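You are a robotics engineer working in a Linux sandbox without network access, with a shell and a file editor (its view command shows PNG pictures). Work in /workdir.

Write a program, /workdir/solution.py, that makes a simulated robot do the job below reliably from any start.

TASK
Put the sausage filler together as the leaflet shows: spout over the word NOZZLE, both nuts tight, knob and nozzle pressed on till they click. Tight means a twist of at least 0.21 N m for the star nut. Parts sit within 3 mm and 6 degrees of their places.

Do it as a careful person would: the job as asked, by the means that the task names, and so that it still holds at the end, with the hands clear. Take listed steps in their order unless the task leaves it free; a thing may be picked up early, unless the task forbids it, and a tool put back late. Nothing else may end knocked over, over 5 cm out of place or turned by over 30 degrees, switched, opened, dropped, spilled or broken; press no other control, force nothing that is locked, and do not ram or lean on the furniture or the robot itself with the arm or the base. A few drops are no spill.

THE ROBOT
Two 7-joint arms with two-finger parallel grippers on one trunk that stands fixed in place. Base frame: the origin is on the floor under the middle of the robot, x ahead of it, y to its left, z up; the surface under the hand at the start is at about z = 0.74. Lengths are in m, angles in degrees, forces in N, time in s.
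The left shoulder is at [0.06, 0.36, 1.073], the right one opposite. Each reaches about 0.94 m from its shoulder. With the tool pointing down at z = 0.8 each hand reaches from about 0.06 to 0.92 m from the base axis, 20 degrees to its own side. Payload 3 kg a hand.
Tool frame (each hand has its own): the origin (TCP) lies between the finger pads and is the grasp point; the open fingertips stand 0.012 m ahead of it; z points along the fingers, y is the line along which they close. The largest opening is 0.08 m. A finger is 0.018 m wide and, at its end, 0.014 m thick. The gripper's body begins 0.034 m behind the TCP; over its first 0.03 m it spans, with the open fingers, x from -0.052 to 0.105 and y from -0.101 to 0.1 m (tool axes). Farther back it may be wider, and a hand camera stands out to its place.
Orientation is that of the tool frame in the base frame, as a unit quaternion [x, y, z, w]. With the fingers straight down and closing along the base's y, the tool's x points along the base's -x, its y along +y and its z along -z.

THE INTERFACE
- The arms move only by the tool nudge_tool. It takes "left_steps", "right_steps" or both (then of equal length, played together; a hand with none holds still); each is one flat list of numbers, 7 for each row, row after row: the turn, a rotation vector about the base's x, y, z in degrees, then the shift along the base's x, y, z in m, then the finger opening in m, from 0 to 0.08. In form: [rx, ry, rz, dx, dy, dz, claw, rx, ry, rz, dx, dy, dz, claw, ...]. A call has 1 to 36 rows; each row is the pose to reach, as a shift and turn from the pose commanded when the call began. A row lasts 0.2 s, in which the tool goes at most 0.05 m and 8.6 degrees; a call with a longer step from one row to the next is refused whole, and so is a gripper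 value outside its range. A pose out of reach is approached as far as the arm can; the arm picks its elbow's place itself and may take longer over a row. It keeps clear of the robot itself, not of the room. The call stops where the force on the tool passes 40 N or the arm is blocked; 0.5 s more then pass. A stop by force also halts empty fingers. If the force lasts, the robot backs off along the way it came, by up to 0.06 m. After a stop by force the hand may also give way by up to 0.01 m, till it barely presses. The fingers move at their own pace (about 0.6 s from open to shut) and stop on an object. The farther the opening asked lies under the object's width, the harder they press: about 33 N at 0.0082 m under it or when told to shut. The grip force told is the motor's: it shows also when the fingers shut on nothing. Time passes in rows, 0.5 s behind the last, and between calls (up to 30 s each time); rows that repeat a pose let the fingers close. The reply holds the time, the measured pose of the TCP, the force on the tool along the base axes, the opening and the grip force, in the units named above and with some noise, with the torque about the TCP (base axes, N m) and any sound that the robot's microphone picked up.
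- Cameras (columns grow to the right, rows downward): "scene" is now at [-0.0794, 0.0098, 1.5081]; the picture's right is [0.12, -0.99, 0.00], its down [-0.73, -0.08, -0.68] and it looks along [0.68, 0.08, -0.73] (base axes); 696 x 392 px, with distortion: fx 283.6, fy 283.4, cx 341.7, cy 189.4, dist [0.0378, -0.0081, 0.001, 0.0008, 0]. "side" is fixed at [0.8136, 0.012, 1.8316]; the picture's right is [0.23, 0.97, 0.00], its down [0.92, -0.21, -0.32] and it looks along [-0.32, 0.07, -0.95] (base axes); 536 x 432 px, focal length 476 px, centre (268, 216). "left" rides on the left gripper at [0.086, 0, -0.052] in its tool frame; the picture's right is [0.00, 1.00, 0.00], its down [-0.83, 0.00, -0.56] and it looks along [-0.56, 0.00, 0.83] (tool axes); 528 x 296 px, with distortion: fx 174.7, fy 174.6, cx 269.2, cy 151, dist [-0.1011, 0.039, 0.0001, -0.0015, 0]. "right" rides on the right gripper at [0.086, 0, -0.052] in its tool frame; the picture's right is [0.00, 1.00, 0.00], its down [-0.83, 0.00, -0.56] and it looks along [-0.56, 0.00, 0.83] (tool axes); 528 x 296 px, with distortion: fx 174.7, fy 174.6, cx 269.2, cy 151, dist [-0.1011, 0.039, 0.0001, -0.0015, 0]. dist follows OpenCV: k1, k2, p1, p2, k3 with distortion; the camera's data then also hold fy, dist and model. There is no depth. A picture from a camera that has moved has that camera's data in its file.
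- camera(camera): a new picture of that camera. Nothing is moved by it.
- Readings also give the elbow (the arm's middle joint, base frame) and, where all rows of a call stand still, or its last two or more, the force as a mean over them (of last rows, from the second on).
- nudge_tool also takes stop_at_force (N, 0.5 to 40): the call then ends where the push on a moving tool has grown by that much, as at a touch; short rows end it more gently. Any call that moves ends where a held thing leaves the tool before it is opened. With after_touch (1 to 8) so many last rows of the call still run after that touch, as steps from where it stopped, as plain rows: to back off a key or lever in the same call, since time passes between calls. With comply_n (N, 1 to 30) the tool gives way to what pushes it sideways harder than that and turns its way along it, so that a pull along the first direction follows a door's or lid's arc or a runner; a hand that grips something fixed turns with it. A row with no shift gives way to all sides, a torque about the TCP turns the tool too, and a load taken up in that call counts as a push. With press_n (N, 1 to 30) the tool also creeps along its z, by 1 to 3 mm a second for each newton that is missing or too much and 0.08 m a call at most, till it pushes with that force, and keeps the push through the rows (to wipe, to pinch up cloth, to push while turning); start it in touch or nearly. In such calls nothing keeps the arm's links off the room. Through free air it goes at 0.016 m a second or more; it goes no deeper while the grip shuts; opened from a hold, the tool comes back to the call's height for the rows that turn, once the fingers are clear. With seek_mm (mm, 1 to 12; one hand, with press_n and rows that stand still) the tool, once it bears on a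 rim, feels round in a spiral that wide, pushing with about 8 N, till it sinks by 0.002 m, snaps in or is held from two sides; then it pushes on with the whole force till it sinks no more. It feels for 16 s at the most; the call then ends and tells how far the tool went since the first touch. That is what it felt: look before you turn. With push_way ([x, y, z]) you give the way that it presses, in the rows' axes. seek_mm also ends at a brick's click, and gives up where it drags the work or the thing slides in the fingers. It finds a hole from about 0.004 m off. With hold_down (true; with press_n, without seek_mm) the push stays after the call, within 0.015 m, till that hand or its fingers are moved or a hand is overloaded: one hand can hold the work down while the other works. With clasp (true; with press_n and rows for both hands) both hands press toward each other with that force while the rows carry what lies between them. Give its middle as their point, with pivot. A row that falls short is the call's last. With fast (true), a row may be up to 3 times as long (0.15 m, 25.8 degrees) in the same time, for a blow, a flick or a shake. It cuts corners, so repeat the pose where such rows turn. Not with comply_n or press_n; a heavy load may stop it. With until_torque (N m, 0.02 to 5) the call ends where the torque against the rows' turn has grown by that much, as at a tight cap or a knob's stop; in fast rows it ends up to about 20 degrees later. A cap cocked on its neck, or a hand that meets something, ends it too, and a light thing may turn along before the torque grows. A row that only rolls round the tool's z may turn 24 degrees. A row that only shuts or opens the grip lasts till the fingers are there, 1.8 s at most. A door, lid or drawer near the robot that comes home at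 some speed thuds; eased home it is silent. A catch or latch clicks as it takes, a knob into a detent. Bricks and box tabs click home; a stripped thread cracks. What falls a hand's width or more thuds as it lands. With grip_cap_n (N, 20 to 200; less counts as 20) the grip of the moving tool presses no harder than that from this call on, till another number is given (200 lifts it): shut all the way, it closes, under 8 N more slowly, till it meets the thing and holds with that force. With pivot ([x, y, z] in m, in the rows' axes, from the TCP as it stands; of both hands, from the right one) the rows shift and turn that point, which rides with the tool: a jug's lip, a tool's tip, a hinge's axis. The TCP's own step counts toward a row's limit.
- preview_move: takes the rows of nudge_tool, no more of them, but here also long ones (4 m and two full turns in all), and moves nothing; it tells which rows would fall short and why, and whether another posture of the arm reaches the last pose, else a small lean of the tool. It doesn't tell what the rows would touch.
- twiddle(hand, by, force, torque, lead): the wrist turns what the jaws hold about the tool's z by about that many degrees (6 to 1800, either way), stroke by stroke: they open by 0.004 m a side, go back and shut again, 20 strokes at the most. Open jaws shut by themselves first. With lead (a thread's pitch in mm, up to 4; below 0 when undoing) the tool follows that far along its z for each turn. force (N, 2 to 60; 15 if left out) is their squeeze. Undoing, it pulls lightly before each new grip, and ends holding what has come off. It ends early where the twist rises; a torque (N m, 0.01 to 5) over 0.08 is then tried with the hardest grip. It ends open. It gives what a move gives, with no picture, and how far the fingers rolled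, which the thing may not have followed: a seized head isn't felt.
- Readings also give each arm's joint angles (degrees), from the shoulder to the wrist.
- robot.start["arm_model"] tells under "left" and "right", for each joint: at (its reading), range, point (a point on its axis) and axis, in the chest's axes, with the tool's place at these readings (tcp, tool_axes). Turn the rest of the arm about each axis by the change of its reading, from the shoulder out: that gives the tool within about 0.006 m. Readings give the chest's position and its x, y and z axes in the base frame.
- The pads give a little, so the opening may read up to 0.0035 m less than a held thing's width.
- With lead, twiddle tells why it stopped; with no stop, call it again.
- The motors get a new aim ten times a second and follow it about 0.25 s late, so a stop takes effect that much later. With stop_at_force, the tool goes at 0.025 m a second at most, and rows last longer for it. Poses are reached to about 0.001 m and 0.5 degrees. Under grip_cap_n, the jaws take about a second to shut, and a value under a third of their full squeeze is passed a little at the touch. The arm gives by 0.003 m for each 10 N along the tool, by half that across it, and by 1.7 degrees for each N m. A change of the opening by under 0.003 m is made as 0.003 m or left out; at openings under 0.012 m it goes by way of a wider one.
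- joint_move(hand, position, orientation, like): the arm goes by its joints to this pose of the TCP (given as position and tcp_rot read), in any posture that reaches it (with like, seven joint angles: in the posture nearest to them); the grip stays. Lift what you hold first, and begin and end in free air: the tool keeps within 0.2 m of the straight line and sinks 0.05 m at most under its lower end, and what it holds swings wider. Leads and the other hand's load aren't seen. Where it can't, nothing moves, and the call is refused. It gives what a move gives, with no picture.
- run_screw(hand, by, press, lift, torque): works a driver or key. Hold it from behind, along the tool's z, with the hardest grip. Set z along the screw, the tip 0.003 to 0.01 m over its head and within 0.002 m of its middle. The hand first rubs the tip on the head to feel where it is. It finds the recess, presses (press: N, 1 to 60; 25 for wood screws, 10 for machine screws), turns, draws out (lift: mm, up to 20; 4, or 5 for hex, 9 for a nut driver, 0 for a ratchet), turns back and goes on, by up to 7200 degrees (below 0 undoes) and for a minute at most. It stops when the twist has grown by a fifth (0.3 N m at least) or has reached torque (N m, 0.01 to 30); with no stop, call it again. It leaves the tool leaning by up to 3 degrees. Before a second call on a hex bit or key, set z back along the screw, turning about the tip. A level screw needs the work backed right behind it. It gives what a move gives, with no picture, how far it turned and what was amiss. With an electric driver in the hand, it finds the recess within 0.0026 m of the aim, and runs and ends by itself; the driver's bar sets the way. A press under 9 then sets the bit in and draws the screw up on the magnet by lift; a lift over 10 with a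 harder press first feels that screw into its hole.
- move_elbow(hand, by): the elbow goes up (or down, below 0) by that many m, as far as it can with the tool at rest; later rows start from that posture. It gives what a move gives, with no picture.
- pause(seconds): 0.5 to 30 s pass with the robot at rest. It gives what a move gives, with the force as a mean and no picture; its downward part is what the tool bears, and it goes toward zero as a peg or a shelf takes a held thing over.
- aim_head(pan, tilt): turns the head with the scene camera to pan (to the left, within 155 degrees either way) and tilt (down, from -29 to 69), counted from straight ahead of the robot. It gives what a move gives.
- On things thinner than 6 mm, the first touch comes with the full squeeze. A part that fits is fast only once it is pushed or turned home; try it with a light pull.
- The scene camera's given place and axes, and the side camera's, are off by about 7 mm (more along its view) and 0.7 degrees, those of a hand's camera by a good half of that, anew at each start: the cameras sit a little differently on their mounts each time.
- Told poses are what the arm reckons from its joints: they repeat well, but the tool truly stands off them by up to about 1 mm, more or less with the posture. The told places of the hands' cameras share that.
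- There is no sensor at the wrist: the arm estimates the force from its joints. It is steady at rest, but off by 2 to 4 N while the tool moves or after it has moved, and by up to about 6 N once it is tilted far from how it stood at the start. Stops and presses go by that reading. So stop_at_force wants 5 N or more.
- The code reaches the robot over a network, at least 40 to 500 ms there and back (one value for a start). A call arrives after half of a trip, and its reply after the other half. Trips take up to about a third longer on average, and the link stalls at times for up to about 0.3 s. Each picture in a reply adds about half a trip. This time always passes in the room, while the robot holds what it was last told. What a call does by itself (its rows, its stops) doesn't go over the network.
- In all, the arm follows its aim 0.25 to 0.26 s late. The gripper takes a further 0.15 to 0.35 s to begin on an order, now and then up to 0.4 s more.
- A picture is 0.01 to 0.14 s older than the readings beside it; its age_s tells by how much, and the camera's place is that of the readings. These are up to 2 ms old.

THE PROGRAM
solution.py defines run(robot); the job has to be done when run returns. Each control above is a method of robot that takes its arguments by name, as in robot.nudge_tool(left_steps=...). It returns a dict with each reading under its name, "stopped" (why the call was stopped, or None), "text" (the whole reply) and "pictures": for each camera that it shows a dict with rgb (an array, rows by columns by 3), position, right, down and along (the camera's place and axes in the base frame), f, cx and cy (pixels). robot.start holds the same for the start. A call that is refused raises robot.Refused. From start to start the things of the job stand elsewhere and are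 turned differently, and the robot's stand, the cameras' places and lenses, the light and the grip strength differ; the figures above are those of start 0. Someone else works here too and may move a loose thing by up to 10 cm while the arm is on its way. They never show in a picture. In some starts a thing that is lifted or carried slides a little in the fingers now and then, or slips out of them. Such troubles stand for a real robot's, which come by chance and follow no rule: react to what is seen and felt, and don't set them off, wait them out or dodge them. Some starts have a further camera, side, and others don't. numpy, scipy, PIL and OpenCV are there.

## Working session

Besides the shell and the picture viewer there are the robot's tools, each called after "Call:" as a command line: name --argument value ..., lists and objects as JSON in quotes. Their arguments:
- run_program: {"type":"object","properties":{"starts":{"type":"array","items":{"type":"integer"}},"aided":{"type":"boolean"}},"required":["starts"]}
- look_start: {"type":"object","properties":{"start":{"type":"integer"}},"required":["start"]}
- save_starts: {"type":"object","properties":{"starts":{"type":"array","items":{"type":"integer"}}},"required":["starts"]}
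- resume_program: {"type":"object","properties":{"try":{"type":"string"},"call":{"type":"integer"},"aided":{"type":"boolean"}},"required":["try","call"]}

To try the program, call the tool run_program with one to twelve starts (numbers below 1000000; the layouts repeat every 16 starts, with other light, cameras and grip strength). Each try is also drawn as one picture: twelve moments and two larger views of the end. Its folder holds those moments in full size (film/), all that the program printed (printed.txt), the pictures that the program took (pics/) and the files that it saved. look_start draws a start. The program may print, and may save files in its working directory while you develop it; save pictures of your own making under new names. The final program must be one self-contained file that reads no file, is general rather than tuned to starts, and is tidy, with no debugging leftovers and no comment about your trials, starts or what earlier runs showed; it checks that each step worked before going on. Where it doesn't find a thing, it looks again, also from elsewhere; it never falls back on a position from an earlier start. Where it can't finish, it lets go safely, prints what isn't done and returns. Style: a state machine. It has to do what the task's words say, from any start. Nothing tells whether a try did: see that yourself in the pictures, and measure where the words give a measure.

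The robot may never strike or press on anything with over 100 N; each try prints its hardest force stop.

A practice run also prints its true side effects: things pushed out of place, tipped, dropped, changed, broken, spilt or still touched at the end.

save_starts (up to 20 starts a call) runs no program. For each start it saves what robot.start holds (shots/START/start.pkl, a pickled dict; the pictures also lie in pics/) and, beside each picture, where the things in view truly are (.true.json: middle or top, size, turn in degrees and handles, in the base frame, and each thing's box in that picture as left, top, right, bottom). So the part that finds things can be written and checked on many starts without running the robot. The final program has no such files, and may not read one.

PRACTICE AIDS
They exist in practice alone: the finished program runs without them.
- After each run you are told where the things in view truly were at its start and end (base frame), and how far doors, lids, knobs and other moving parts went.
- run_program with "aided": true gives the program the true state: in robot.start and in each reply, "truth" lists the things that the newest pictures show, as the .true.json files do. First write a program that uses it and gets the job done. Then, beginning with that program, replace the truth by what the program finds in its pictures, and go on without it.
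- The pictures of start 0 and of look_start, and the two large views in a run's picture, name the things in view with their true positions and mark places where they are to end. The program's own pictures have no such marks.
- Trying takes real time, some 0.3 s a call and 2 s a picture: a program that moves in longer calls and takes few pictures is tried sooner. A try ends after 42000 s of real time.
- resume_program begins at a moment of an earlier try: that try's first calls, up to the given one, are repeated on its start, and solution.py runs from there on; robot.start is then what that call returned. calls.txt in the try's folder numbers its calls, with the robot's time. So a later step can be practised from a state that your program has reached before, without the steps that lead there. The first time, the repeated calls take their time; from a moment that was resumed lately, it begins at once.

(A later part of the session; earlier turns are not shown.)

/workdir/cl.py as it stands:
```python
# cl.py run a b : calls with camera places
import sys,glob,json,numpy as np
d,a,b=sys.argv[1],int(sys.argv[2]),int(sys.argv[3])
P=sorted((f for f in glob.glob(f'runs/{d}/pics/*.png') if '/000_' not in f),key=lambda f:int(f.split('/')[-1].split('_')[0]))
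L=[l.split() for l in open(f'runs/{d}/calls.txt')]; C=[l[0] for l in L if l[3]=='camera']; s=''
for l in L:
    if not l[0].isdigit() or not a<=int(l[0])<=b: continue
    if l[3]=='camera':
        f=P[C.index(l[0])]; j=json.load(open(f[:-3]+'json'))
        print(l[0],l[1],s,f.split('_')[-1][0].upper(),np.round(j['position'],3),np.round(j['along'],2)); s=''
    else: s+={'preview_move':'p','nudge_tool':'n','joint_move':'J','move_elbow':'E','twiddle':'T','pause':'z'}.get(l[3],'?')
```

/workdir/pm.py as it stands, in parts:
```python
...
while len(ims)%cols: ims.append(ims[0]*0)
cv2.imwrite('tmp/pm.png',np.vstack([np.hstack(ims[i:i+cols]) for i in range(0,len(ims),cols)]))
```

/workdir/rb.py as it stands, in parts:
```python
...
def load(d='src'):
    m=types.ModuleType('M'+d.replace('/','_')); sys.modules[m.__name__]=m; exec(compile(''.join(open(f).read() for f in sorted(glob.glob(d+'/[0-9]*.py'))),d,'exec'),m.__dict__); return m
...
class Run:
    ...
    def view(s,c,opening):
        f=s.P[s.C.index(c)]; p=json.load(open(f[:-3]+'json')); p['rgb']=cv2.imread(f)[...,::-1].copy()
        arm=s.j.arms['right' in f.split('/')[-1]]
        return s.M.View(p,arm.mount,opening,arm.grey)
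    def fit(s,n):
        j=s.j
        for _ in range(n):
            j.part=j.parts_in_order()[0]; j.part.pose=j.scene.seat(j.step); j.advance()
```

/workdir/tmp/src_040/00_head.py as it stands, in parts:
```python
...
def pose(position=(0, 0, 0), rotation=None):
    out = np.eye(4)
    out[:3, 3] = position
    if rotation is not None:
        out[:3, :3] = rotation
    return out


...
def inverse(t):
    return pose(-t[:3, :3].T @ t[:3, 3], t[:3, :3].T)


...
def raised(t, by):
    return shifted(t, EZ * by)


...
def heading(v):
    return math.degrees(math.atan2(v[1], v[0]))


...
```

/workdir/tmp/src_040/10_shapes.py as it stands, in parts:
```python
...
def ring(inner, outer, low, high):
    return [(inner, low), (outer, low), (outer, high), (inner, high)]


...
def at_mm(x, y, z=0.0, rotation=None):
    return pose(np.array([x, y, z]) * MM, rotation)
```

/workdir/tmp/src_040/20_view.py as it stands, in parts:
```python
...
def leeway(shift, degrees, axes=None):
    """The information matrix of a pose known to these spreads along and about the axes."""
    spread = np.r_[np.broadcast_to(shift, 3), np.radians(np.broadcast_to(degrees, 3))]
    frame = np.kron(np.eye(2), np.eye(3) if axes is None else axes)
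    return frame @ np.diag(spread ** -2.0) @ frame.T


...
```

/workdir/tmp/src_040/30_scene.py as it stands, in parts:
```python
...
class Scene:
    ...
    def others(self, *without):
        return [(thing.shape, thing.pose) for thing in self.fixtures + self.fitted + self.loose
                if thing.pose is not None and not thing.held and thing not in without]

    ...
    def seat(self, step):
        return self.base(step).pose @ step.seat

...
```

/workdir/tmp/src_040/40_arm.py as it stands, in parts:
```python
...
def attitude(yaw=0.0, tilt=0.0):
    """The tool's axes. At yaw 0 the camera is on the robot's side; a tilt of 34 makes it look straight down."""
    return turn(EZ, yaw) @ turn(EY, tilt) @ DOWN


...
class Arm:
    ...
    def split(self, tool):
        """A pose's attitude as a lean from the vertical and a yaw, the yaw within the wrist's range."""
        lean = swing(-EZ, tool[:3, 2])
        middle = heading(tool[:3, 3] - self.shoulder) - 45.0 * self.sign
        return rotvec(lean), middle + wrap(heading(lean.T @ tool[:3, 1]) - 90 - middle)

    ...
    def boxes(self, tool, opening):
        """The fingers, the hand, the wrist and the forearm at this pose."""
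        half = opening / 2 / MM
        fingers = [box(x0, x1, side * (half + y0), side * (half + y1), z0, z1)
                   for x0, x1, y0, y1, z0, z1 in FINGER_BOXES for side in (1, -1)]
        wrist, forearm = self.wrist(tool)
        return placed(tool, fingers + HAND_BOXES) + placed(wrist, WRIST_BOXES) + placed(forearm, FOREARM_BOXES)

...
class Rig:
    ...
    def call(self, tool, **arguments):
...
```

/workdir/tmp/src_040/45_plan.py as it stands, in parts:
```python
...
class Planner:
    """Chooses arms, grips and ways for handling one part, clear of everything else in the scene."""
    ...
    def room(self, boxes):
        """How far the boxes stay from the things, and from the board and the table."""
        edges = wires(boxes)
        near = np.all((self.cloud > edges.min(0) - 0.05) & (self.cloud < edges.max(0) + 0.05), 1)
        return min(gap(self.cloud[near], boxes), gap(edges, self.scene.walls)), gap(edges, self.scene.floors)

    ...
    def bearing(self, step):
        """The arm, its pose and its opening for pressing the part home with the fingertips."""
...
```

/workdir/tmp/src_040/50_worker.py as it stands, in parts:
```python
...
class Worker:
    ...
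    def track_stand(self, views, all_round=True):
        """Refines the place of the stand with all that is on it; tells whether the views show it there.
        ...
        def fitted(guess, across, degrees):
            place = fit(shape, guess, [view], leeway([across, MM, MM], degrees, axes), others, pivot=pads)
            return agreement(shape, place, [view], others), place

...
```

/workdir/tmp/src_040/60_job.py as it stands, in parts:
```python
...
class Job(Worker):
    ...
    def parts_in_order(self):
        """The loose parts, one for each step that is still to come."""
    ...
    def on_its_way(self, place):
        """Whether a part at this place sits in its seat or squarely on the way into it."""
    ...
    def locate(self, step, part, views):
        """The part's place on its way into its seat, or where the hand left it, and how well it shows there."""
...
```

Call:
run_program --starts '[88,89,90,91,92,93,94,95,96,97,98,99]'

```text
start 88: the program ran to its end; ended at 1231 s after 621 calls; force stops 0; side effects: none; picture: runs/040_start88/film.png
truly, at the start (base frame, m): outlet head middle [0.549, 0.25, 0.775], turned -90.0 degrees; sealing ring middle [0.395, 0.25, 0.762], turned -90.0 degrees; filler barrel middle [0.441, 0.136, 0.804], turned 12.0 degrees; plunger middle [0.33, 0.351, 0.835], turned 136.0 degrees; cross bar middle [0.57, -0.25, 0.772], turned -90.0 degrees; guide bush middle [0.314, 0.121, 0.751], turned -18.0 degrees; star nut middle [0.36, -0.275, 0.763], turned -35.0 degrees; star nut middle [0.502, -0.359, 0.763], turned -46.0 degrees; plunger knob middle [0.627, -0.14, 0.767], turned 164.0 degrees; filling nozzle middle [0.387, 0.03, 0.763], turned -26.0 degrees; filler stand middle [0.545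, 0.03, 0.846], turned -90.0 degrees; grey chopping board middle [0.485, 0.03, 0.753], turned -90.0 degrees; leaflet middle [0.824, 0.043, 0.873], turned -80.0 degrees
truly, at the end (base frame, m): outlet head middle [0.536, 0.03, 0.791], turned -89.0 degrees; sealing ring middle [0.547, 0.03, 0.804], turned -128.0 degrees; filler barrel middle [0.547, 0.029, 0.859], turned 9.0 degrees; plunger middle [0.548, 0.029, 0.89], turned 107.0 degrees; cross bar middle [0.547, 0.03, 0.918], turned -90.0 degrees; guide bush middle [0.547, 0.029, 0.924], turned 30.0 degrees; star nut middle [0.546, 0.086, 0.935], turned -30.0 degrees; star nut middle [0.546, -0.026, 0.935], turned -54.0 degrees; plunger knob middle [0.547, 0.029, 0.975], turned -180.0 degrees; filling nozzle middle [0.464, 0.029, 0.785], turned -90.0 degrees; pepper pot middle [0.455, -0.655, 0.773], turned -90.0 degrees; red checked napkin middle [0.647, -0.774, 0.76], its own corners [[0.701, -0.705, 0.741], [0.749, -0.79, 0.741], [0.528, -0.865, 0.746], [0.51, -0.789, 0.741]], 27% lying open; salt pot middle [0.455, -0.735, 0.773], turned -90.0 degrees
The sausage filler is put together.

start 89: the program ran to its end; ended at 1554 s after 661 calls; force stops 0; side effects: none; picture: runs/040_start89/film.png
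truly, at the start (base frame, m): outlet head middle [0.549, 0.2, 0.775], turned -90.0 degrees; sealing ring middle [0.395, 0.2, 0.762], turned -90.0 degrees; filler barrel middle [0.58, 0.4, 0.804], turned -52.0 degrees; plunger middle [0.546, 0.301, 0.835], turned -127.0 degrees; cross bar middle [0.57, -0.3, 0.772], turned -90.0 degrees; guide bush middle [0.382, 0.105, 0.762], turned -173.0 degrees; star nut middle [0.441, -0.3, 0.763], turned -56.0 degrees; star nut middle [0.522, -0.427, 0.763], turned -158.0 degrees; plunger knob middle [0.352, -0.165, 0.767], turned 3.0 degrees; filling nozzle middle [0.487, -0.158, 0.763], turned -106.0 degrees; filler stand middle [0.545, -0.02, 0.846], turned -90.0 degrees; leaflet middle [0.799, -0.012, 0.873], turned -100.0 degrees; grey chopping board middle [0.485, -0.02, 0.753], turned -90.0 degrees
truly, at the end (base frame, m): outlet head middle [0.535, -0.019, 0.791], turned -91.0 degrees; sealing ring middle [0.546, -0.019, 0.804], turned -138.0 degrees; filler barrel middle [0.546, -0.02, 0.859], turned -127.0 degrees; plunger middle [0.546, -0.02, 0.89], turned -155.0 degrees; cross bar middle [0.546, -0.02, 0.918], turned -91.0 degrees; guide bush middle [0.546, -0.02, 0.924], turned -175.0 degrees; star nut middle [0.547, 0.036, 0.935], turned -38.0 degrees; star nut middle [0.545, -0.076, 0.935], turned -164.0 degrees; plunger knob middle [0.546, -0.02, 0.975], turned -23.0 degrees; filling nozzle middle [0.464, -0.018, 0.785], turned 89.0 degrees; pepper pot middle [0.455, -0.705, 0.773], turned -90.0 degrees; red checked napkin middle [0.647, -0.824, 0.76], its own corners [[0.701, -0.755, 0.741], [0.749, -0.84, 0.741], [0.528, -0.915, 0.746], [0.51, -0.839, 0.741]], 27% lying open; salt pot middle [0.455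, -0.785, 0.773], turned -90.0 degrees
The sausage filler is put together.

start 90: the program ran to its end; ended at 1724 s after 794 calls; force stops 0; side effects: none; picture: runs/040_start90/film.png
truly, at the start (base frame, m): outlet head middle [0.499, 0.35, 0.775], turned -90.0 degrees; sealing ring middle [0.345, 0.35, 0.762], turned -90.0 degrees; filler barrel middle [0.484, 0.54, 0.804], turned -126.0 degrees; plunger middle [0.36, 0.252, 0.835], turned -35.0 degrees; cross bar middle [0.52, -0.15, 0.772], turned -90.0 degrees; guide bush middle [0.468, -0.015, 0.762], turned 122.0 degrees; star nut middle [0.358, -0.299, 0.763], turned 144.0 degrees; star nut middle [0.606, -0.21, 0.754], turned -36.0 degrees; plunger knob middle [0.367, -0.222, 0.767], turned -132.0 degrees; filling nozzle middle [0.439, -0.091, 0.762], turned -64.0 degrees; filler stand middle [0.495, 0.13, 0.846], turned -90.0 degrees; grey chopping board middle [0.435, 0.13, 0.753], turned -90.0 degrees; leaflet middle [0.764, 0.12, 0.873], turned -88.0 degrees
truly, at the end (base frame, m): outlet head middle [0.48, 0.128, 0.791], turned -92.0 degrees; sealing ring middle [0.491, 0.128, 0.804], turned -105.0 degrees; filler barrel middle [0.491, 0.128, 0.859], turned 170.0 degrees; plunger middle [0.491, 0.128, 0.89], turned -38.0 degrees; cross bar middle [0.491, 0.127, 0.918], turned -94.0 degrees; guide bush middle [0.491, 0.127, 0.924], turned 146.0 degrees; star nut middle [0.487, 0.072, 0.934], turned 93.0 degrees; star nut middle [0.494, 0.183, 0.935], turned -94.0 degrees; plunger knob middle [0.491, 0.127, 0.975], turned -85.0 degrees; filling nozzle middle [0.408, 0.132, 0.785], turned -93.0 degrees; red checked napkin middle [0.597, -0.674, 0.76], its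 own corners [[0.651, -0.605, 0.741], [0.699, -0.69, 0.741], [0.479, -0.765, 0.746], [0.461, -0.689, 0.741]], 27% lying open; pepper pot middle [0.405, -0.555, 0.773], turned -90.0 degrees; salt pot middle [0.405, -0.635, 0.773], turned -90.0 degrees
Setback at the knob: the knob slipped out of the fingers.
The sausage filler is put together.

start 91: the program ran to its end; ended at 1849 s after 796 calls; force stops 0; side effects: none; picture: runs/040_start91/film.png
truly, at the start (base frame, m): outlet head middle [0.499, 0.25, 0.775], turned -90.0 degrees; sealing ring middle [0.345, 0.25, 0.762], turned -90.0 degrees; filler barrel middle [0.422, 0.386, 0.804], turned 117.0 degrees; plunger middle [0.317, 0.419, 0.835], turned -132.0 degrees; cross bar middle [0.52, -0.25, 0.772], turned -90.0 degrees; guide bush middle [0.262, -0.273, 0.751], turned 105.0 degrees; star nut middle [0.403, -0.314, 0.763], turned 167.0 degrees; star nut middle [0.321, -0.079, 0.763], turned -140.0 degrees; plunger knob middle [0.476, -0.373, 0.767], turned -55.0 degrees; filling nozzle middle [0.653, -0.058, 0.751], turned 176.0 degrees; leaflet middle [0.761, 0.076, 0.873], turned -87.0 degrees; filler stand middle [0.495, 0.03, 0.846], turned -90.0 degrees; grey chopping board middle [0.435, 0.03, 0.753], turned -90.0 degrees; pepper pot middle [0.405, -0.655, 0.773], turned -90.0 degrees
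truly, at the end (base frame, m): outlet head middle [0.485, 0.03, 0.791], turned -89.0 degrees; sealing ring middle [0.497, 0.031, 0.804], turned -107.0 degrees; filler barrel middle [0.497, 0.03, 0.859], turned 99.0 degrees; plunger middle [0.496, 0.03, 0.89], turned 166.0 degrees; cross bar middle [0.495, 0.031, 0.918], turned -90.0 degrees; guide bush middle [0.496, 0.031, 0.924], turned 150.0 degrees; star nut middle [0.495, -0.026, 0.935], turned 152.0 degrees; star nut middle [0.495, 0.086, 0.935], turned -171.0 degrees; plunger knob middle [0.497, 0.031, 0.975], turned -22.0 degrees; filling nozzle middle [0.413, 0.03, 0.786], turned -84.0 degrees; red checked napkin middle [0.597, -0.774, 0.76], its own corners [[0.651, -0.705, 0.741], [0.699, -0.79, 0.741], [0.478, -0.865, 0.746], [0.46, -0.789, 0.741]], 27% lying open; pepper pot middle [0.405, -0.655, 0.773], turned -90.0 degrees; salt pot middle [0.405, -0.735, 0.773], turned -90.0 degrees
The sausage filler is put together.

start 92: the program ran to its end; ended at 1638 s after 869 calls; force stops 0; side effects: none; picture: runs/040_start92/film.png
truly, at the start (base frame, m): outlet head middle [0.549, 0.35, 0.775], turned -90.0 degrees; sealing ring middle [0.395, 0.35, 0.762], turned -90.0 degrees; filler barrel middle [0.389, 0.247, 0.804], turned 45.0 degrees; plunger middle [0.608, 0.522, 0.835], turned -66.0 degrees; cross bar middle [0.57, -0.15, 0.772], turned -90.0 degrees; guide bush middle [0.367, 0.002, 0.762], turned -125.0 degrees; star nut middle [0.643, -0.189, 0.763], turned 88.0 degrees; star nut middle [0.463, -0.084, 0.763], turned -81.0 degrees; plunger knob middle [0.499, -0.195, 0.767], turned 25.0 degrees; filling nozzle middle [0.625, -0.134, 0.763], turned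 -127.0 degrees; filler stand middle [0.545, 0.13, 0.846], turned -90.0 degrees; leaflet middle [0.793, 0.142, 0.873], turned -96.0 degrees; grey chopping board middle [0.485, 0.13, 0.753], turned -90.0 degrees
truly, at the end (base frame, m): outlet head middle [0.541, 0.131, 0.791], turned -91.0 degrees; filler barrel middle [0.551, 0.131, 0.859], turned 34.0 degrees; plunger middle [0.551, 0.132, 0.89], turned -92.0 degrees; cross bar middle [0.552, 0.131, 0.918], turned -91.0 degrees; guide bush middle [0.552, 0.131, 0.924], turned -150.0 degrees; star nut middle [0.551, 0.074, 0.934], turned 88.0 degrees; star nut middle [0.552, 0.186, 0.935], turned 123.0 degrees; plunger knob middle [0.551, 0.131, 0.975], turned 52.0 degrees; filling nozzle middle [0.469, 0.132, 0.787], turned -79.0 degrees; red checked napkin middle [0.647, -0.674, 0.76], its own corners [[0.701, -0.605, 0.741], [0.749, -0.69, 0.741], [0.529, -0.765, 0.746], [0.511, -0.689, 0.741]], 27% lying open; pepper pot middle [0.455, -0.555, 0.773], turned -90.0 degrees; salt pot middle [0.455, -0.635, 0.773], turned -90.0 degrees
Setback at the sealing ring: the fingers didn't shut on the ring.
Setback at the sealing ring: the fingers didn't shut on the ring.
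Setback at the guide bush: the bush slipped out of the fingers.
Setback at the knob: the knob slipped out of the fingers.
The sausage filler is put together.

start 93: the program ran to its end; ended at 1823 s after 802 calls; force stops 1, the hardest at 40 N; side effects: none; picture: runs/040_start93/film.png
truly, at the start (base frame, m): outlet head middle [0.649, 0.25, 0.775], turned -90.0 degrees; sealing ring middle [0.495, 0.25, 0.762], turned -90.0 degrees; filler barrel middle [0.51, 0.54, 0.769], turned 2.0 degrees; plunger middle [0.742, 0.323, 0.835], turned -19.0 degrees; cross bar middle [0.67, -0.25, 0.772], turned -90.0 degrees; guide bush middle [0.444, -0.215, 0.762], turned -119.0 degrees; star nut middle [0.526, 0.057, 0.763], turned -26.0 degrees; star nut middle [0.722, -0.144, 0.763], turned -76.0 degrees; plunger knob middle [0.456, -0.105, 0.767], turned -23.0 degrees; filling nozzle middle [0.465, 0.09, 0.763], turned -152.0 degrees; grey chopping board middle [0.585, 0.03, 0.753], turned -90.0 degrees; filler stand middle [0.645, 0.03, 0.846], turned -90.0 degrees
truly, at the end (base frame, m): outlet head middle [0.636, 0.031, 0.791], turned -90.0 degrees; sealing ring middle [0.647, 0.031, 0.804], turned -144.0 degrees; filler barrel middle [0.647, 0.031, 0.859], turned 74.0 degrees; plunger middle [0.646, 0.03, 0.89], turned -45.0 degrees; cross bar middle [0.646, 0.031, 0.918], turned -91.0 degrees; guide bush middle [0.646, 0.031, 0.924], turned -75.0 degrees; star nut middle [0.646, 0.087, 0.935], turned -80.0 degrees; star nut middle [0.645, -0.025, 0.935], turned -56.0 degrees; plunger knob middle [0.646, 0.031, 0.975], turned -42.0 degrees; filling nozzle middle [0.564, 0.031, 0.785], turned -91.0 degrees; pepper pot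 middle [0.555, -0.655, 0.773], turned -90.0 degrees; salt pot middle [0.555, -0.735, 0.773], turned -90.0 degrees; red checked napkin middle [0.747, -0.774, 0.76], its own corners [[0.801, -0.705, 0.741], [0.849, -0.79, 0.741], [0.629, -0.865, 0.746], [0.611, -0.789, 0.741]], 27% lying open
Setback at the barrel: the barrel slipped out of the fingers.
Setback at the barrel: the barrel slipped out of the fingers.
Setback at the guide bush: the bush slipped out of the fingers.
The sausage filler is put together.

start 94: the program ran to its end; ended at 1573 s after 754 calls; force stops 0; side effects: none; picture: runs/040_start94/film.png
truly, at the start (base frame, m): outlet head middle [0.599, 0.25, 0.775], turned -90.0 degrees; sealing ring middle [0.445, 0.25, 0.762], turned -90.0 degrees; filler barrel middle [0.762, 0.375, 0.769], turned 87.0 degrees; plunger middle [0.383, 0.383, 0.835], turned 160.0 degrees; cross bar middle [0.62, -0.25, 0.772], turned -90.0 degrees; guide bush middle [0.661, -0.137, 0.762], turned -47.0 degrees; star nut middle [0.379, 0.015, 0.763], turned -139.0 degrees; star nut middle [0.476, -0.047, 0.763], turned 155.0 degrees; plunger knob middle [0.458, 0.019, 0.767], turned 92.0 degrees; filling nozzle middle [0.451, 0.161, 0.762], turned -122.0 degrees; filler stand middle [0.595, 0.03, 0.846], turned -90.0 degrees; leaflet middle [0.86, 0.092, 0.873], turned -88.0 degrees; grey chopping board middle [0.535, 0.03, 0.753], turned -90.0 degrees
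truly, at the end (base frame, m): outlet head middle [0.585, 0.03, 0.791], turned -90.0 degrees; sealing ring middle [0.596, 0.029, 0.804], turned -134.0 degrees; filler barrel middle [0.597, 0.03, 0.859], turned -67.0 degrees; plunger middle [0.597, 0.03, 0.89], turned 117.0 degrees; cross bar middle [0.596, 0.03, 0.918], turned -91.0 degrees; guide bush middle [0.596, 0.029, 0.924], turned -60.0 degrees; star nut middle [0.596, 0.086, 0.935], turned 24.0 degrees; star nut middle [0.595, -0.026, 0.934], turned 141.0 degrees; plunger knob middle [0.596, 0.029, 0.975], turned 78.0 degrees; filling nozzle middle [0.514, 0.03, 0.785], turned 90.0 degrees; pepper pot middle [0.505, -0.655, 0.773], turned -90.0 degrees; salt pot middle [0.505, -0.735, 0.773], turned -90.0 degrees; red checked napkin middle [0.697, -0.774, 0.76], its own corners [[0.751, -0.705, 0.741], [0.799, -0.79, 0.741], [0.578, -0.865, 0.746], [0.56, -0.789, 0.741]], 27% lying open
The sausage filler is put together.

start 95: the program ran to its end; ended at 1673 s after 743 calls; force stops 0; side effects: none; picture: runs/040_start95/film.png
truly, at the start (base frame, m): outlet head middle [0.549, 0.25, 0.775], turned -90.0 degrees; sealing ring middle [0.395, 0.25, 0.762], turned -90.0 degrees; filler barrel middle [0.327, 0.365, 0.804], turned -162.0 degrees; plunger middle [0.607, 0.4, 0.835], turned -160.0 degrees; cross bar middle [0.57, -0.25, 0.772], turned -90.0 degrees; guide bush middle [0.444, 0.149, 0.762], turned 153.0 degrees; star nut middle [0.417, -0.223, 0.763], turned -29.0 degrees; star nut middle [0.314, -0.221, 0.752], turned 129.0 degrees; plunger knob middle [0.439, 0.014, 0.767], turned 79.0 degrees; filling nozzle middle [0.634, 0.056, 0.762], turned 62.0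 degrees; filler stand middle [0.545, 0.03, 0.846], turned -90.0 degrees; grey chopping board middle [0.485, 0.03, 0.753], turned -90.0 degrees; leaflet middle [0.798, -0.02, 0.873], turned -86.0 degrees
truly, at the end (base frame, m): outlet head middle [0.533, 0.03, 0.791], turned -87.0 degrees; sealing ring middle [0.544, 0.031, 0.804], turned -162.0 degrees; filler barrel middle [0.544, 0.031, 0.859], turned 156.0 degrees; plunger middle [0.544, 0.031, 0.89], turned 155.0 degrees; cross bar middle [0.544, 0.031, 0.918], turned -88.0 degrees; guide bush middle [0.544, 0.032, 0.924], turned 152.0 degrees; star nut middle [0.545, -0.025, 0.935], turned -90.0 degrees; star nut middle [0.542, 0.087, 0.935], turned 98.0 degrees; plunger knob middle [0.544, 0.031, 0.975], turned 35.0 degrees; filling nozzle middle [0.462, 0.027, 0.785], turned -88.0 degrees; pepper pot middle [0.455, -0.655, 0.773], turned -90.0 degrees; red checked napkin middle [0.647, -0.774, 0.76], its own corners [[0.701, -0.705, 0.741], [0.749, -0.79, 0.741], [0.528, -0.865, 0.746], [0.51, -0.789, 0.741]], 27% lying open; salt pot middle [0.455, -0.735, 0.773], turned -90.0 degrees
The sausage filler is put together.

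start 96: the program ran to its end; ended at 1409 s after 669 calls; force stops 0; side effects: none; picture: runs/040_start96/film.png
truly, at the start (base frame, m): outlet head middle [0.599, 0.25, 0.775], turned -90.0 degrees; sealing ring middle [0.445, 0.25, 0.762], turned -90.0 degrees; filler barrel middle [0.562, 0.452, 0.804], turned 8.0 degrees; plunger middle [0.673, 0.441, 0.835], turned -85.0 degrees; cross bar middle [0.62, -0.25, 0.772], turned -90.0 degrees; guide bush middle [0.455, 0.078, 0.762], turned 57.0 degrees; star nut middle [0.598, -0.121, 0.763], turned -30.0 degrees; star nut middle [0.471, -0.075, 0.763], turned -2.0 degrees; plunger knob middle [0.614, -0.391, 0.767], turned 55.0 degrees; filling nozzle middle [0.445, -0.245, 0.763], turned -27.0 degrees; filler stand middle [0.595, 0.03, 0.846], turned -90.0 degrees; grey chopping board middle [0.535, 0.03, 0.753], turned -90.0 degrees; leaflet middle [0.839, -0.002, 0.873], turned -87.0 degrees
truly, at the end (base frame, m): outlet head middle [0.586, 0.03, 0.791], turned -90.0 degrees; sealing ring middle [0.598, 0.03, 0.804], turned -149.0 degrees; filler barrel middle [0.598, 0.03, 0.859], turned -37.0 degrees; plunger middle [0.597, 0.029, 0.89], turned -126.0 degrees; cross bar middle [0.597, 0.03, 0.918], turned -90.0 degrees; guide bush middle [0.597, 0.03, 0.924], turned 60.0 degrees; star nut middle [0.596, -0.026, 0.935], turned 138.0 degrees; star nut middle [0.597, 0.086, 0.935], turned -60.0 degrees; plunger knob middle [0.598, 0.029, 0.975], turned 103.0 degrees; filling nozzle middle [0.515, 0.03, 0.785], turned -90.0 degrees; pepper pot middle [0.505, -0.655, 0.773], turned -90.0 degrees; salt pot middle [0.505, -0.735, 0.773], turned -90.0 degrees; red checked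 napkin middle [0.697, -0.774, 0.76], its own corners [[0.751, -0.705, 0.741], [0.799, -0.79, 0.741], [0.578, -0.865, 0.746], [0.56, -0.789, 0.741]], 27% lying open
The sausage filler is put together.

start 97: the program ran to its end; ended at 1330 s after 663 calls; force stops 1, the hardest at 40 N; side effects: none; picture: runs/040_start97/film.png
truly, at the start (base frame, m): outlet head middle [0.649, 0.25, 0.775], turned -90.0 degrees; sealing ring middle [0.495, 0.25, 0.762], turned -90.0 degrees; filler barrel middle [0.463, 0.087, 0.804], turned 97.0 degrees; plunger middle [0.484, 0.322, 0.835], turned -4.0 degrees; cross bar middle [0.67, -0.25, 0.772], turned -90.0 degrees; guide bush middle [0.719, -0.117, 0.762], turned -142.0 degrees; star nut middle [0.736, -0.216, 0.763], turned -168.0 degrees; star nut middle [0.532, -0.02, 0.763], turned -106.0 degrees; plunger knob middle [0.513, -0.377, 0.767], turned 0.0 degrees; filling nozzle middle [0.521, -0.114, 0.763], turned -34.0 degrees; grey chopping board middle [0.585, 0.03, 0.753], turned -90.0 degrees; filler stand middle [0.645, 0.03, 0.846], turned -90.0 degrees; pepper pot middle [0.555, -0.655, 0.773], turned -90.0 degrees; leaflet middle [0.904, 0.034, 0.873], turned -95.0 degrees; salt pot middle [0.555, -0.735, 0.773], turned -90.0 degrees
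truly, at the end (base frame, m): outlet head middle [0.636, 0.029, 0.791], turned -90.0 degrees; sealing ring middle [0.647, 0.03, 0.804], turned -123.0 degrees; filler barrel middle [0.647, 0.029, 0.859], turned 95.0 degrees; plunger middle [0.648, 0.029, 0.89], turned -31.0 degrees; cross bar middle [0.647, 0.03, 0.918], turned -90.0 degrees; guide bush middle [0.648, 0.029, 0.924], turned -61.0 degrees; star nut middle [0.646, -0.026, 0.935], turned 70.0 degrees; star nut middle [0.647, 0.086, 0.935], turned -114.0 degrees; plunger knob middle [0.648, 0.029, 0.975], turned 25.0 degrees; filling nozzle middle [0.564, 0.029, 0.785], turned -90.0 degrees; pepper pot middle [0.555, -0.655, 0.773], turned -90.0 degrees; salt pot middle [0.555, -0.735, 0.773], turned -90.0 degrees; red checked napkin middle [0.747, -0.774, 0.76], its own corners [[0.801, -0.705, 0.741], [0.849, -0.79, 0.741], [0.629, -0.865, 0.746], [0.611, -0.789, 0.741]], 27% lying open
The sausage filler is put together.

start 98: the program ran to its end; ended at 1554 s after 748 calls; force stops 0; side effects: none; picture: runs/040_start98/film.png
truly, at the start (base frame, m): outlet head middle [0.499, 0.15, 0.775], turned -90.0 degrees; sealing ring middle [0.345, 0.15, 0.762], turned -90.0 degrees; filler barrel middle [0.438, 0.346, 0.804], turned 50.0 degrees; plunger middle [0.349, 0.297, 0.835], turned -80.0 degrees; cross bar middle [0.52, -0.35, 0.772], turned -90.0 degrees; guide bush middle [0.611, -0.383, 0.754], turned -89.0 degrees; star nut middle [0.349, -0.212, 0.763], turned 14.0 degrees; star nut middle [0.412, -0.386, 0.763], turned -6.0 degrees; plunger knob middle [0.533, -0.235, 0.767], turned 145.0 degrees; filling nozzle middle [0.438, -0.251, 0.763], turned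 -70.0 degrees; leaflet middle [0.737, -0.108, 0.873], turned -95.0 degrees; filler stand middle [0.495, -0.07, 0.846], turned -90.0 degrees; grey chopping board middle [0.435, -0.07, 0.753], turned -90.0 degrees
truly, at the end (base frame, m): outlet head middle [0.485, -0.071, 0.791], turned -90.0 degrees; sealing ring middle [0.495, -0.071, 0.804], turned -121.0 degrees; filler barrel middle [0.496, -0.071, 0.859], turned 18.0 degrees; plunger middle [0.496, -0.071, 0.89], turned -112.0 degrees; cross bar middle [0.495, -0.071, 0.918], turned -90.0 degrees; guide bush middle [0.496, -0.071, 0.924], turned 112.0 degrees; star nut middle [0.495, -0.014, 0.935], turned 19.0 degrees; star nut middle [0.495, -0.126, 0.935], turned -25.0 degrees; plunger knob middle [0.496, -0.071, 0.975], turned 140.0 degrees; filling nozzle middle [0.413, -0.07, 0.785], turned 90.0 degrees; pepper pot middle [0.405, -0.755, 0.773], turned -90.0 degrees; red checked napkin middle [0.597, -0.874, 0.76], its own corners [[0.651, -0.805, 0.741], [0.699, -0.89, 0.741], [0.478, -0.965, 0.746], [0.46, -0.889, 0.741]], 27% lying open
Setback at the nozzle: the nozzle slipped out of the fingers.
The sausage filler is put together.

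start 99: the program ran to its end; ended at 1463 s after 661 calls; force stops 0; side effects: none; picture: runs/040_start99/film.png
truly, at the start (base frame, m): outlet head middle [0.699, 0.2, 0.775], turned -90.0 degrees; sealing ring middle [0.545, 0.2, 0.762], turned -90.0 degrees; filler barrel middle [0.766, 0.36, 0.804], turned 166.0 degrees; plunger middle [0.589, 0.372, 0.835], turned 59.0 degrees; cross bar middle [0.72, -0.3, 0.772], turned -90.0 degrees; guide bush middle [0.477, -0.214, 0.762], turned 148.0 degrees; star nut middle [0.514, -0.093, 0.763], turned -75.0 degrees; star nut middle [0.516, -0.424, 0.763], turned -61.0 degrees; plunger knob middle [0.58, -0.344, 0.767], turned 126.0 degrees; filling nozzle middle [0.56, -0.033, 0.763], turned 15.0 degrees; filler stand middle [0.695, -0.02, 0.846], turned -90.0 degrees; grey chopping board middle [0.635, -0.02, 0.753], turned -90.0 degrees
truly, at the end (base frame, m): outlet head middle [0.685, -0.019, 0.791], turned -89.0 degrees; filler barrel middle [0.696, -0.019, 0.859], turned 136.0 degrees; plunger middle [0.697, -0.02, 0.89], turned 31.0 degrees; cross bar middle [0.696, -0.02, 0.918], turned -90.0 degrees; guide bush middle [0.696, -0.02, 0.924], turned 179.0 degrees; star nut middle [0.696, 0.036, 0.935], turned -67.0 degrees; star nut middle [0.696, -0.076, 0.935], turned -79.0 degrees; plunger knob middle [0.696, -0.02, 0.975], turned 160.0 degrees; filling nozzle middle [0.613, -0.02, 0.785], turned 90.0 degrees; pepper pot middle [0.605, -0.705, 0.773], turned -90.0 degrees; salt pot middle [0.605, -0.785, 0.773], turned -90.0 degrees; red checked napkin middle [0.797, -0.824, 0.76], its own corners [[0.851, -0.755, 0.741], [0.899, -0.84, 0.741], [0.679, -0.915,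 0.746], [0.661, -0.839, 0.741]], 27% lying open
The sausage filler is put together.
```

```bash
cd /workdir && md5sum solution.py
python3 cl.py 040_start92 835 869; python3 cl.py 040_start92 85 200 | cut -c1-80
```

```text
45335431ea41a560a8d6ed27d496b3bf  solution.py
846 1591.9 npnnnnnnnnn L [0.318 0.13  0.883] [ 0.56  0.01 -0.83]
853 1605.7 nnpnpn L [0.409 0.24  1.014] [ 0.25 -0.42 -0.87]
856 1608.8 pn L [0.347 0.13  1.013] [ 0.49 -0.   -0.87]
859 1614.7 pn L [0.427 0.131 1.066] [ 0.48 -0.   -0.87]
862 1617.8 pn L [0.461 0.241 1.118] [ 0.24 -0.43 -0.87]
865 1622.4 pn L [0.538 0.138 1.09 ] [-0.06 -0.04 -1.  ]
98 184.1 pnnnnnnnnnnpn L [0.381 0.44  1.001] [ 0.25 -0.5  -0.83]
100 186.3 n L [0.381 0.438 0.887] [ 0.26 -0.5  -0.83]
102 187.7 n L [0.38  0.438 0.852] [ 0.26 -0.5  -0.82]
108 196.3 nnnnn L [0.379 0.437 0.852] [ 0.26 -0.49 -0.83]
113 207.6 pnnn L [0.512 0.217 0.958] [ 0.   -0.56 -0.83]
117 215.7 nnn L [0.573 0.217 0.895] [-0.01 -0.55 -0.83]
120 218.3 nn L [0.573 0.218 0.89 ] [-0.01 -0.55 -0.84]
127 228.0 nnnnnn L [0.573 0.216 0.927] [-0.01 -0.54 -0.84]
130 230.9 pn L [0.544 0.15  1.065] [ 0.   -0.08 -1.  ]
133 235.1 pn L [0.418 0.131 1.031] [ 0.49 -0.   -0.87]
134 236.1  L [0.418 0.131 1.031] [ 0.49 -0.   -0.87]
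137 240.4 pn L [0.545 0.15  1.064] [-0.   -0.07 -1.  ]
140 244.6 pn L [0.417 0.129 1.032] [ 0.49  0.   -0.87]
141 245.7  L [0.417 0.129 1.032] [ 0.49  0.   -0.87]
144 250.2 pn L [0.545 0.15  1.063] [-0.01 -0.08 -1.  ]
147 254.3 pn L [0.418 0.129 1.032] [ 0.49  0.   -0.87]
148 255.3  L [0.418 0.129 1.032] [ 0.49  0.   -0.87]
151 259.7 pn L [0.544 0.15  1.064] [-0.   -0.07 -1.  ]
154 263.9 pn L [0.419 0.129 1.032] [ 0.49  0.   -0.87]
157 278.9 pn L [0.569 0.218 1.   ] [ 0.02 -0.56 -0.83]
159 280.6 n L [0.574 0.216 0.94 ] [-0.04 -0.56 -0.83]
161 281.9 n L [0.574 0.213 0.907] [-0.05 -0.54 -0.84]
167 291.4 nnnnn L [0.575 0.21  0.932] [-0.04 -0.49 -0.87]
170 294.0 pn L [0.544 0.149 1.064] [ 0.01 -0.08 -1.  ]
173 298.2 pn L [0.417 0.129 1.031] [ 0.49 -0.   -0.87]
174 299.2  L [0.417 0.129 1.031] [ 0.49 -0.01 -0.87]
177 303.7 pn L [0.544 0.15  1.064] [-0.   -0.08 -1.  ]
180 307.8 pn L [0.418 0.13  1.032] [ 0.48 -0.   -0.88]
181 308.8  L [0.418 0.13  1.032] [ 0.48 -0.   -0.88]
184 313.3 pn L [0.545 0.149 1.065] [-0.   -0.07 -1.  ]
187 317.4 pn L [0.418 0.13  1.031] [ 0.49  0.   -0.87]
188 318.4  L [0.418 0.13  1.031] [ 0.49  0.   -0.87]
191 322.8 pn L [0.544 0.148 1.064] [-0.   -0.07 -1.  ]
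194 327.1 pn L [0.417 0.13  1.031] [ 0.49  0.   -0.87]
200 339.6 pnpnn R [0.57  0.044 1.003] [ 0.02  0.55 -0.84]
```

View /workdir/runs/040_start92/film.png

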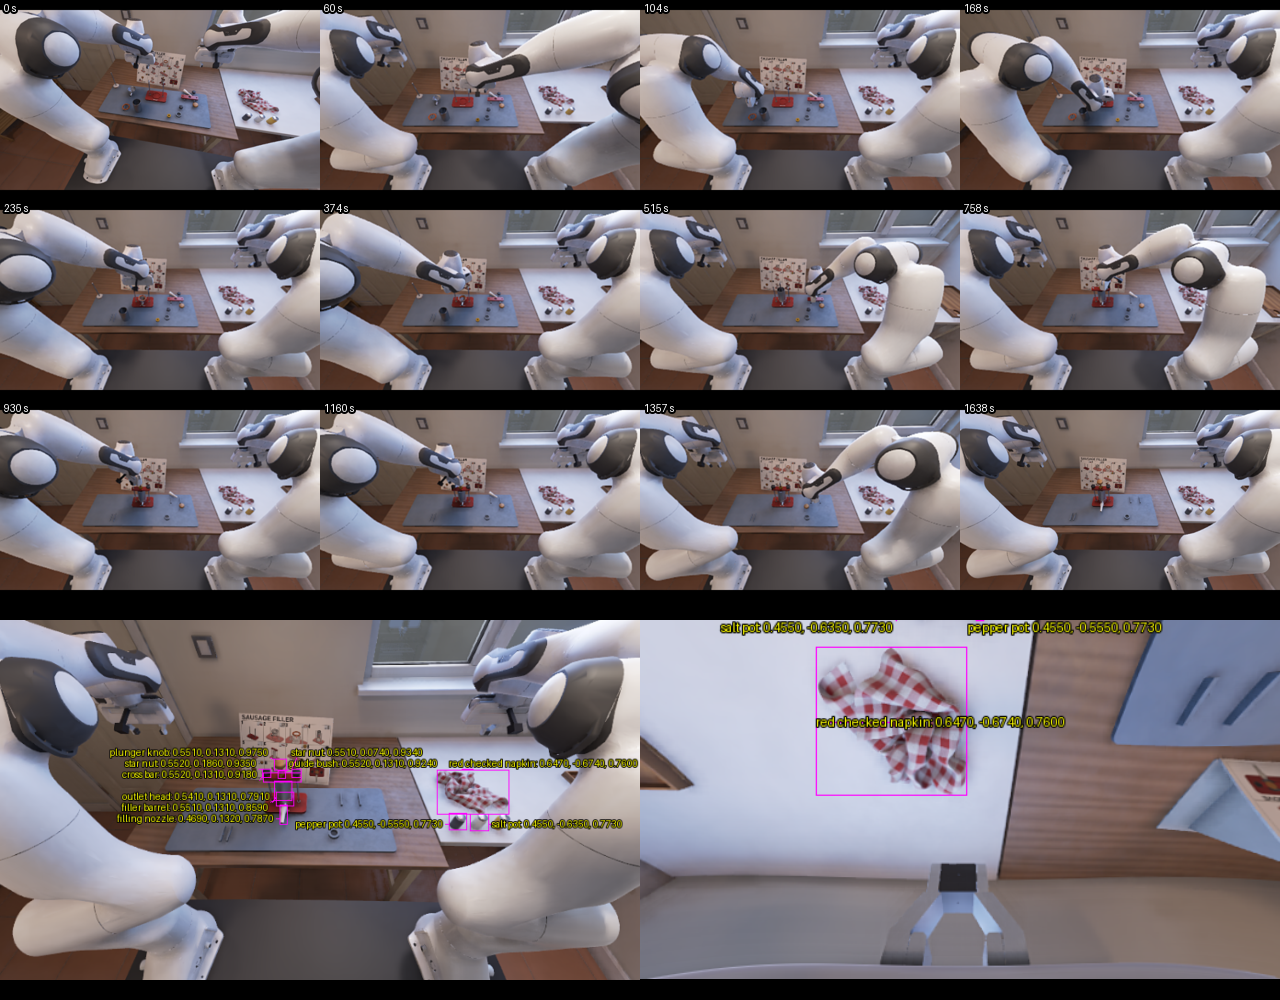

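```bash
cd /workdir && python3 cl.py 040_start92 200 275 | cut -c1-80; cat > pz.py <<'EOF'
# pz.py run cols x y z half call... : zoomed crops round a point
import sys,glob,json,cv2,numpy as np
d,cols=sys.argv[1],int(sys.argv[2]); X=np.array(sys.argv[3:6],float); h=float(sys.argv[6]); ims=[]
P=sorted((f for f in glob.glob(f'runs/{d}/pics/*.png') if '/000_' not in f),key=lambda f:int(f.split('/')[-1].split('_')[0]))
C=[l.split()[0] for l in open(f'runs/{d}/calls.txt') if 'camera' in l]
for n in sys.argv[7:]:
    f=P[C.index(n)]; im=cv2.imread(f); j=json.load(open(f[:-3]+'json')); v=X-j['position']; z=v@j['along']
    u=np.array([v@j['right'],v@j['down']])/z*j['f']+[j['cx'],j['cy']]; s=int(h/z*j['f'])
    im=cv2.resize(cv2.getRectSubPix(im,(2*s,2*s),tuple(map(float,u))),(260,260),interpolation=cv2.INTER_CUBIC); cv2.putText(im,n,(3,12),0,.45,(0,255,255),1); ims.append(im)
while len(ims)%cols: ims.append(ims[0]*0)
cv2.imwrite('tmp/pm.png',np.vstack([np.hstack(ims[i:i+cols]) for i in range(0,len(ims),cols)]))
EOF
python3 pz.py 040_start92 5 .545 .13 .805 .06 120 127 130 133 161 167 170 173 194 200
```

```text
200 339.6  R [0.57  0.044 1.003] [ 0.02  0.55 -0.84]
202 341.3 n R [0.572 0.041 0.939] [ 0.01  0.56 -0.83]
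204 342.7 n R [0.572 0.042 0.904] [ 0.    0.55 -0.84]
210 351.9 nnnnn R [0.572 0.041 0.924] [ 0.    0.55 -0.83]
215 362.0 pnpn L [0.544 0.148 1.064] [ 0.   -0.07 -1.  ]
218 366.1 pn L [0.417 0.13  1.032] [ 0.49 -0.   -0.87]
231 392.9 pnnnnnnnnnpn L [0.331 0.309 1.002] [ 0.39 -0.41 -0.82]
233 394.2 n L [0.33  0.309 0.962] [ 0.39 -0.41 -0.83]
235 395.6 n L [0.332 0.31  0.928] [ 0.38 -0.41 -0.83]
241 404.4 nnnnn L [0.334 0.313 0.928] [ 0.36 -0.43 -0.83]
245 409.5 pnn L [0.441 0.205 0.98 ] [ 0.28 -0.49 -0.82]
248 414.4 nn L [0.503 0.206 0.976] [ 0.28 -0.49 -0.82]
251 417.1 nn L [0.503 0.206 0.97 ] [ 0.28 -0.49 -0.82]
257 425.2 nnnnn L [0.502 0.205 0.958] [ 0.28 -0.49 -0.83]
260 429.5 nn L [0.502 0.205 1.002] [ 0.28 -0.49 -0.83]
263 432.1 pn L [0.497 0.215 1.036] [ 0.24 -0.42 -0.87]
266 434.6 pn L [0.546 0.145 1.061] [-0.   -0.08 -1.  ]
269 440.0 pn L [0.527 0.545 1.065] [ 0.54 -0.15 -0.83]
271 441.6 n L [0.527 0.547 1.024] [ 0.54 -0.16 -0.83]
273 442.9 n L [0.527 0.548 0.989] [ 0.54 -0.18 -0.83]
```

View /workdir/tmp/pm.png

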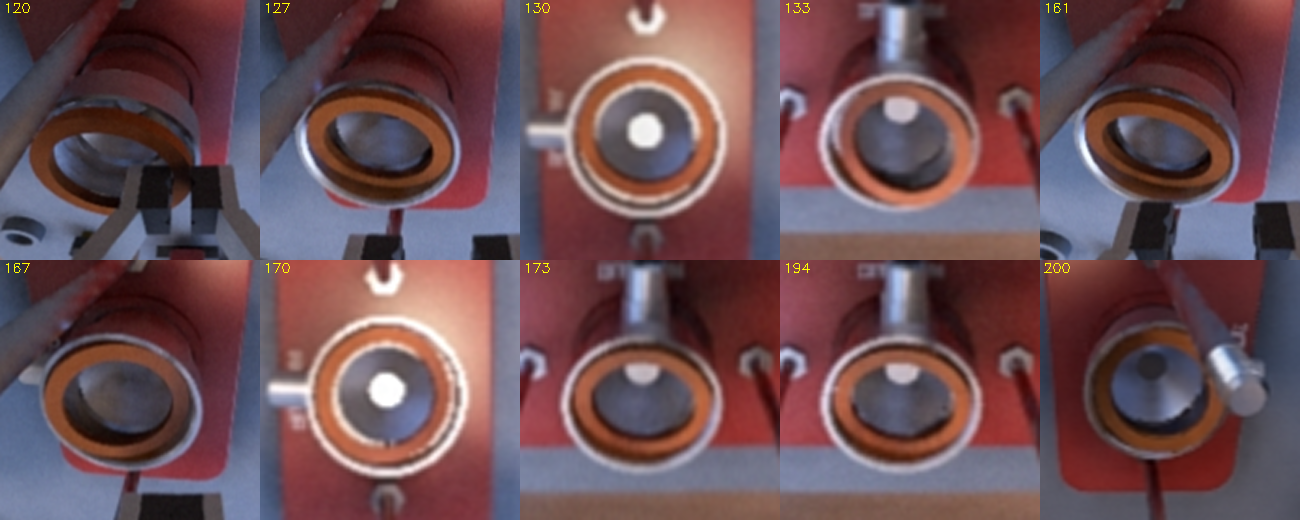

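```bash
cd /workdir && python3 pz.py 040_start92 5 .545 .13 .805 .06 204 210 215 218 245 248 251 266 && cp tmp/pm.png tmp/pm1.png && python3 cl.py 039_start76 95 200 | cut -c1-70 | awk '{printf "%s %s %s; ", $1,$3,$4}'; grep -l "PRESS step1" runs/03[0-7]_*/log.txt | tr '\n' ' '
```

```text
98 nnn L; 101 nn L; 108 nnnnnn L; 111 nn L; 114 pn L; 117 pn L; 131 pnnnnnnnnnnpn L; 133 n L; 135 n L; 140 nnnn L; 145 pnnn L; 148 nn L; 151 nn L; 158 nnnnnn L; 161 pn L; 164 pn L; 165 L [0.417; 168 pn L; 171 pn L; 172 L [0.417; 175 pn L; 178 pn L; 179 L [0.418; 182 pn L; 185 pn L; 188 pn L; 190 n L; 192 n L; 200 nnnnnpn L; 
```

View /workdir/tmp/pm.png

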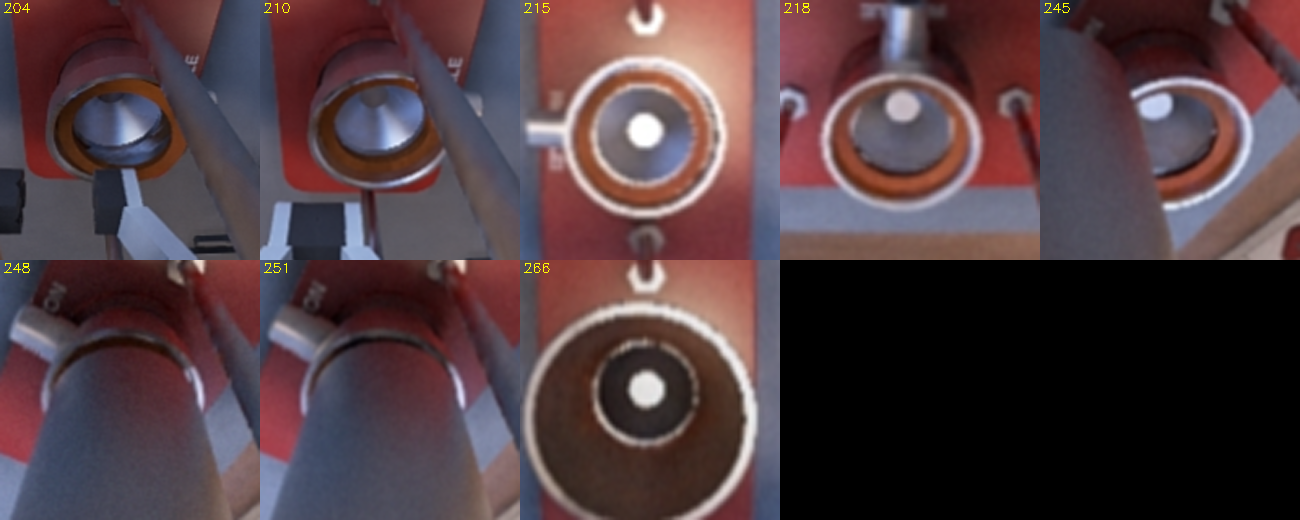

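```bash
cd /workdir && export OMP_NUM_THREADS=1 && cat > t66.py <<'EOF'
import rb,numpy as np,sys
M=rb.load('src'); np.set_printoptions(precision=1,suppress=True)
for d,sets in (('040_start92',([127,130,133],[170,173],[215,218])),('039_start76',([158,161,164],))):
    r=rb.Run(d,M); j=r.j; sc=j.scene; r.fit(1); ring=j.part=j.parts_in_order()[0]
    for vs in sets:
        views=[r.view(c,.08) for c in vs[-2:]]; j.track_stand(views); seat=sc.seat(j.step)
        head=sc.fitted[1]; hp=M.fit(head.shape,head.pose,views,M.leeway([.001,.001,.0001],[.05,.05,1]),sc.others(head,ring))
        ring.pose=M.raised(seat,.0125)
        p,s=j.locate(j.step,ring,views); off=M.inverse(seat)@p; ring.pose=p
        print(d,vs,'head off',(hp-head.pose)[:3,3]*1e3,'ring off',off[:3,3]*1e3,'tilt',round(ring.tilt,1),'toward',round(M.heading(p[:3,2])),round(s,2),'on way',j.on_its_way(p))
        P=M.Planner(sc,j.arms,ring); print('  bearing',P.bearing(j.step) is not None)
        rooms=[(round(P.room(j.arms[0].boxes(p@M.at_mm(0,0,5,M.attitude(y))@M.pose(-M.EZ*M.FINGERTIP),.025))[0]*1e3,1)) for y in range(0,360,30)]; print('  ',[float(x) for x in rooms])
EOF
python3 t66.py; python3 pz.py 040_start92 5 .545 .13 .815 .06 113 117 120 127; cp tmp/pm.png tmp/pm1.png; python3 pz.py 039_start76 5 .545 .13 .815 .06 145 148 151 158 164;  cp tmp/pm.png tmp/pm2.png; python3 pz.py 039_start85 5 .545 -.07 .815 .06 145 149 152 159 167; python3 -c "
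import cv2,numpy as np; cv2.imwrite('tmp/pm.png',np.vstack([cv2.imread(f'tmp/pm{k}.png') for k in (1,2,'')]))"
```

```text
040_start92 [127, 130, 133] head off [ 0.1 -0.3  0. ] ring off [-0.7  0.6 12.2] tilt 1.3 toward -91 0.31 on way True
  bearing False
   [-23.6, -10.7, -4.5, -14.0, -2.0, -10.7, -23.6, -10.7, -4.5, -13.3, -2.0, -10.7]
040_start92 [170, 173] head off [0.8 0.1 0. ] ring off [-0.9  0.2 11. ] tilt 3.3 toward 8 0.42 on way True
  bearing False
   [-23.6, -11.0, -5.9, -13.3, -2.7, -11.0, -23.6, -11.0, -5.9, -12.1, -2.7, -11.0]
040_start92 [215, 218] head off [0.3 0.6 0. ] ring off [-1.7 -0.5  1.5] tilt 1.0 toward -78 0.41 on way True
  bearing False
   [-23.6, -21.0, -4.3, -13.0, -3.3, -21.0, -23.6, -21.0, -4.3, -13.7, -3.3, -21.0]
039_start76 [158, 161, 164] head off [-0.2 -0.3 -0. ] ring off [ 0.5  1.5 10.7] tilt 2.6 toward -135 0.34 on way True
  bearing False
   [-23.5, -12.7, -5.2, -13.7, -1.7, -12.7, -23.5, -12.7, -5.2, -13.5, -1.7, -12.7]
```

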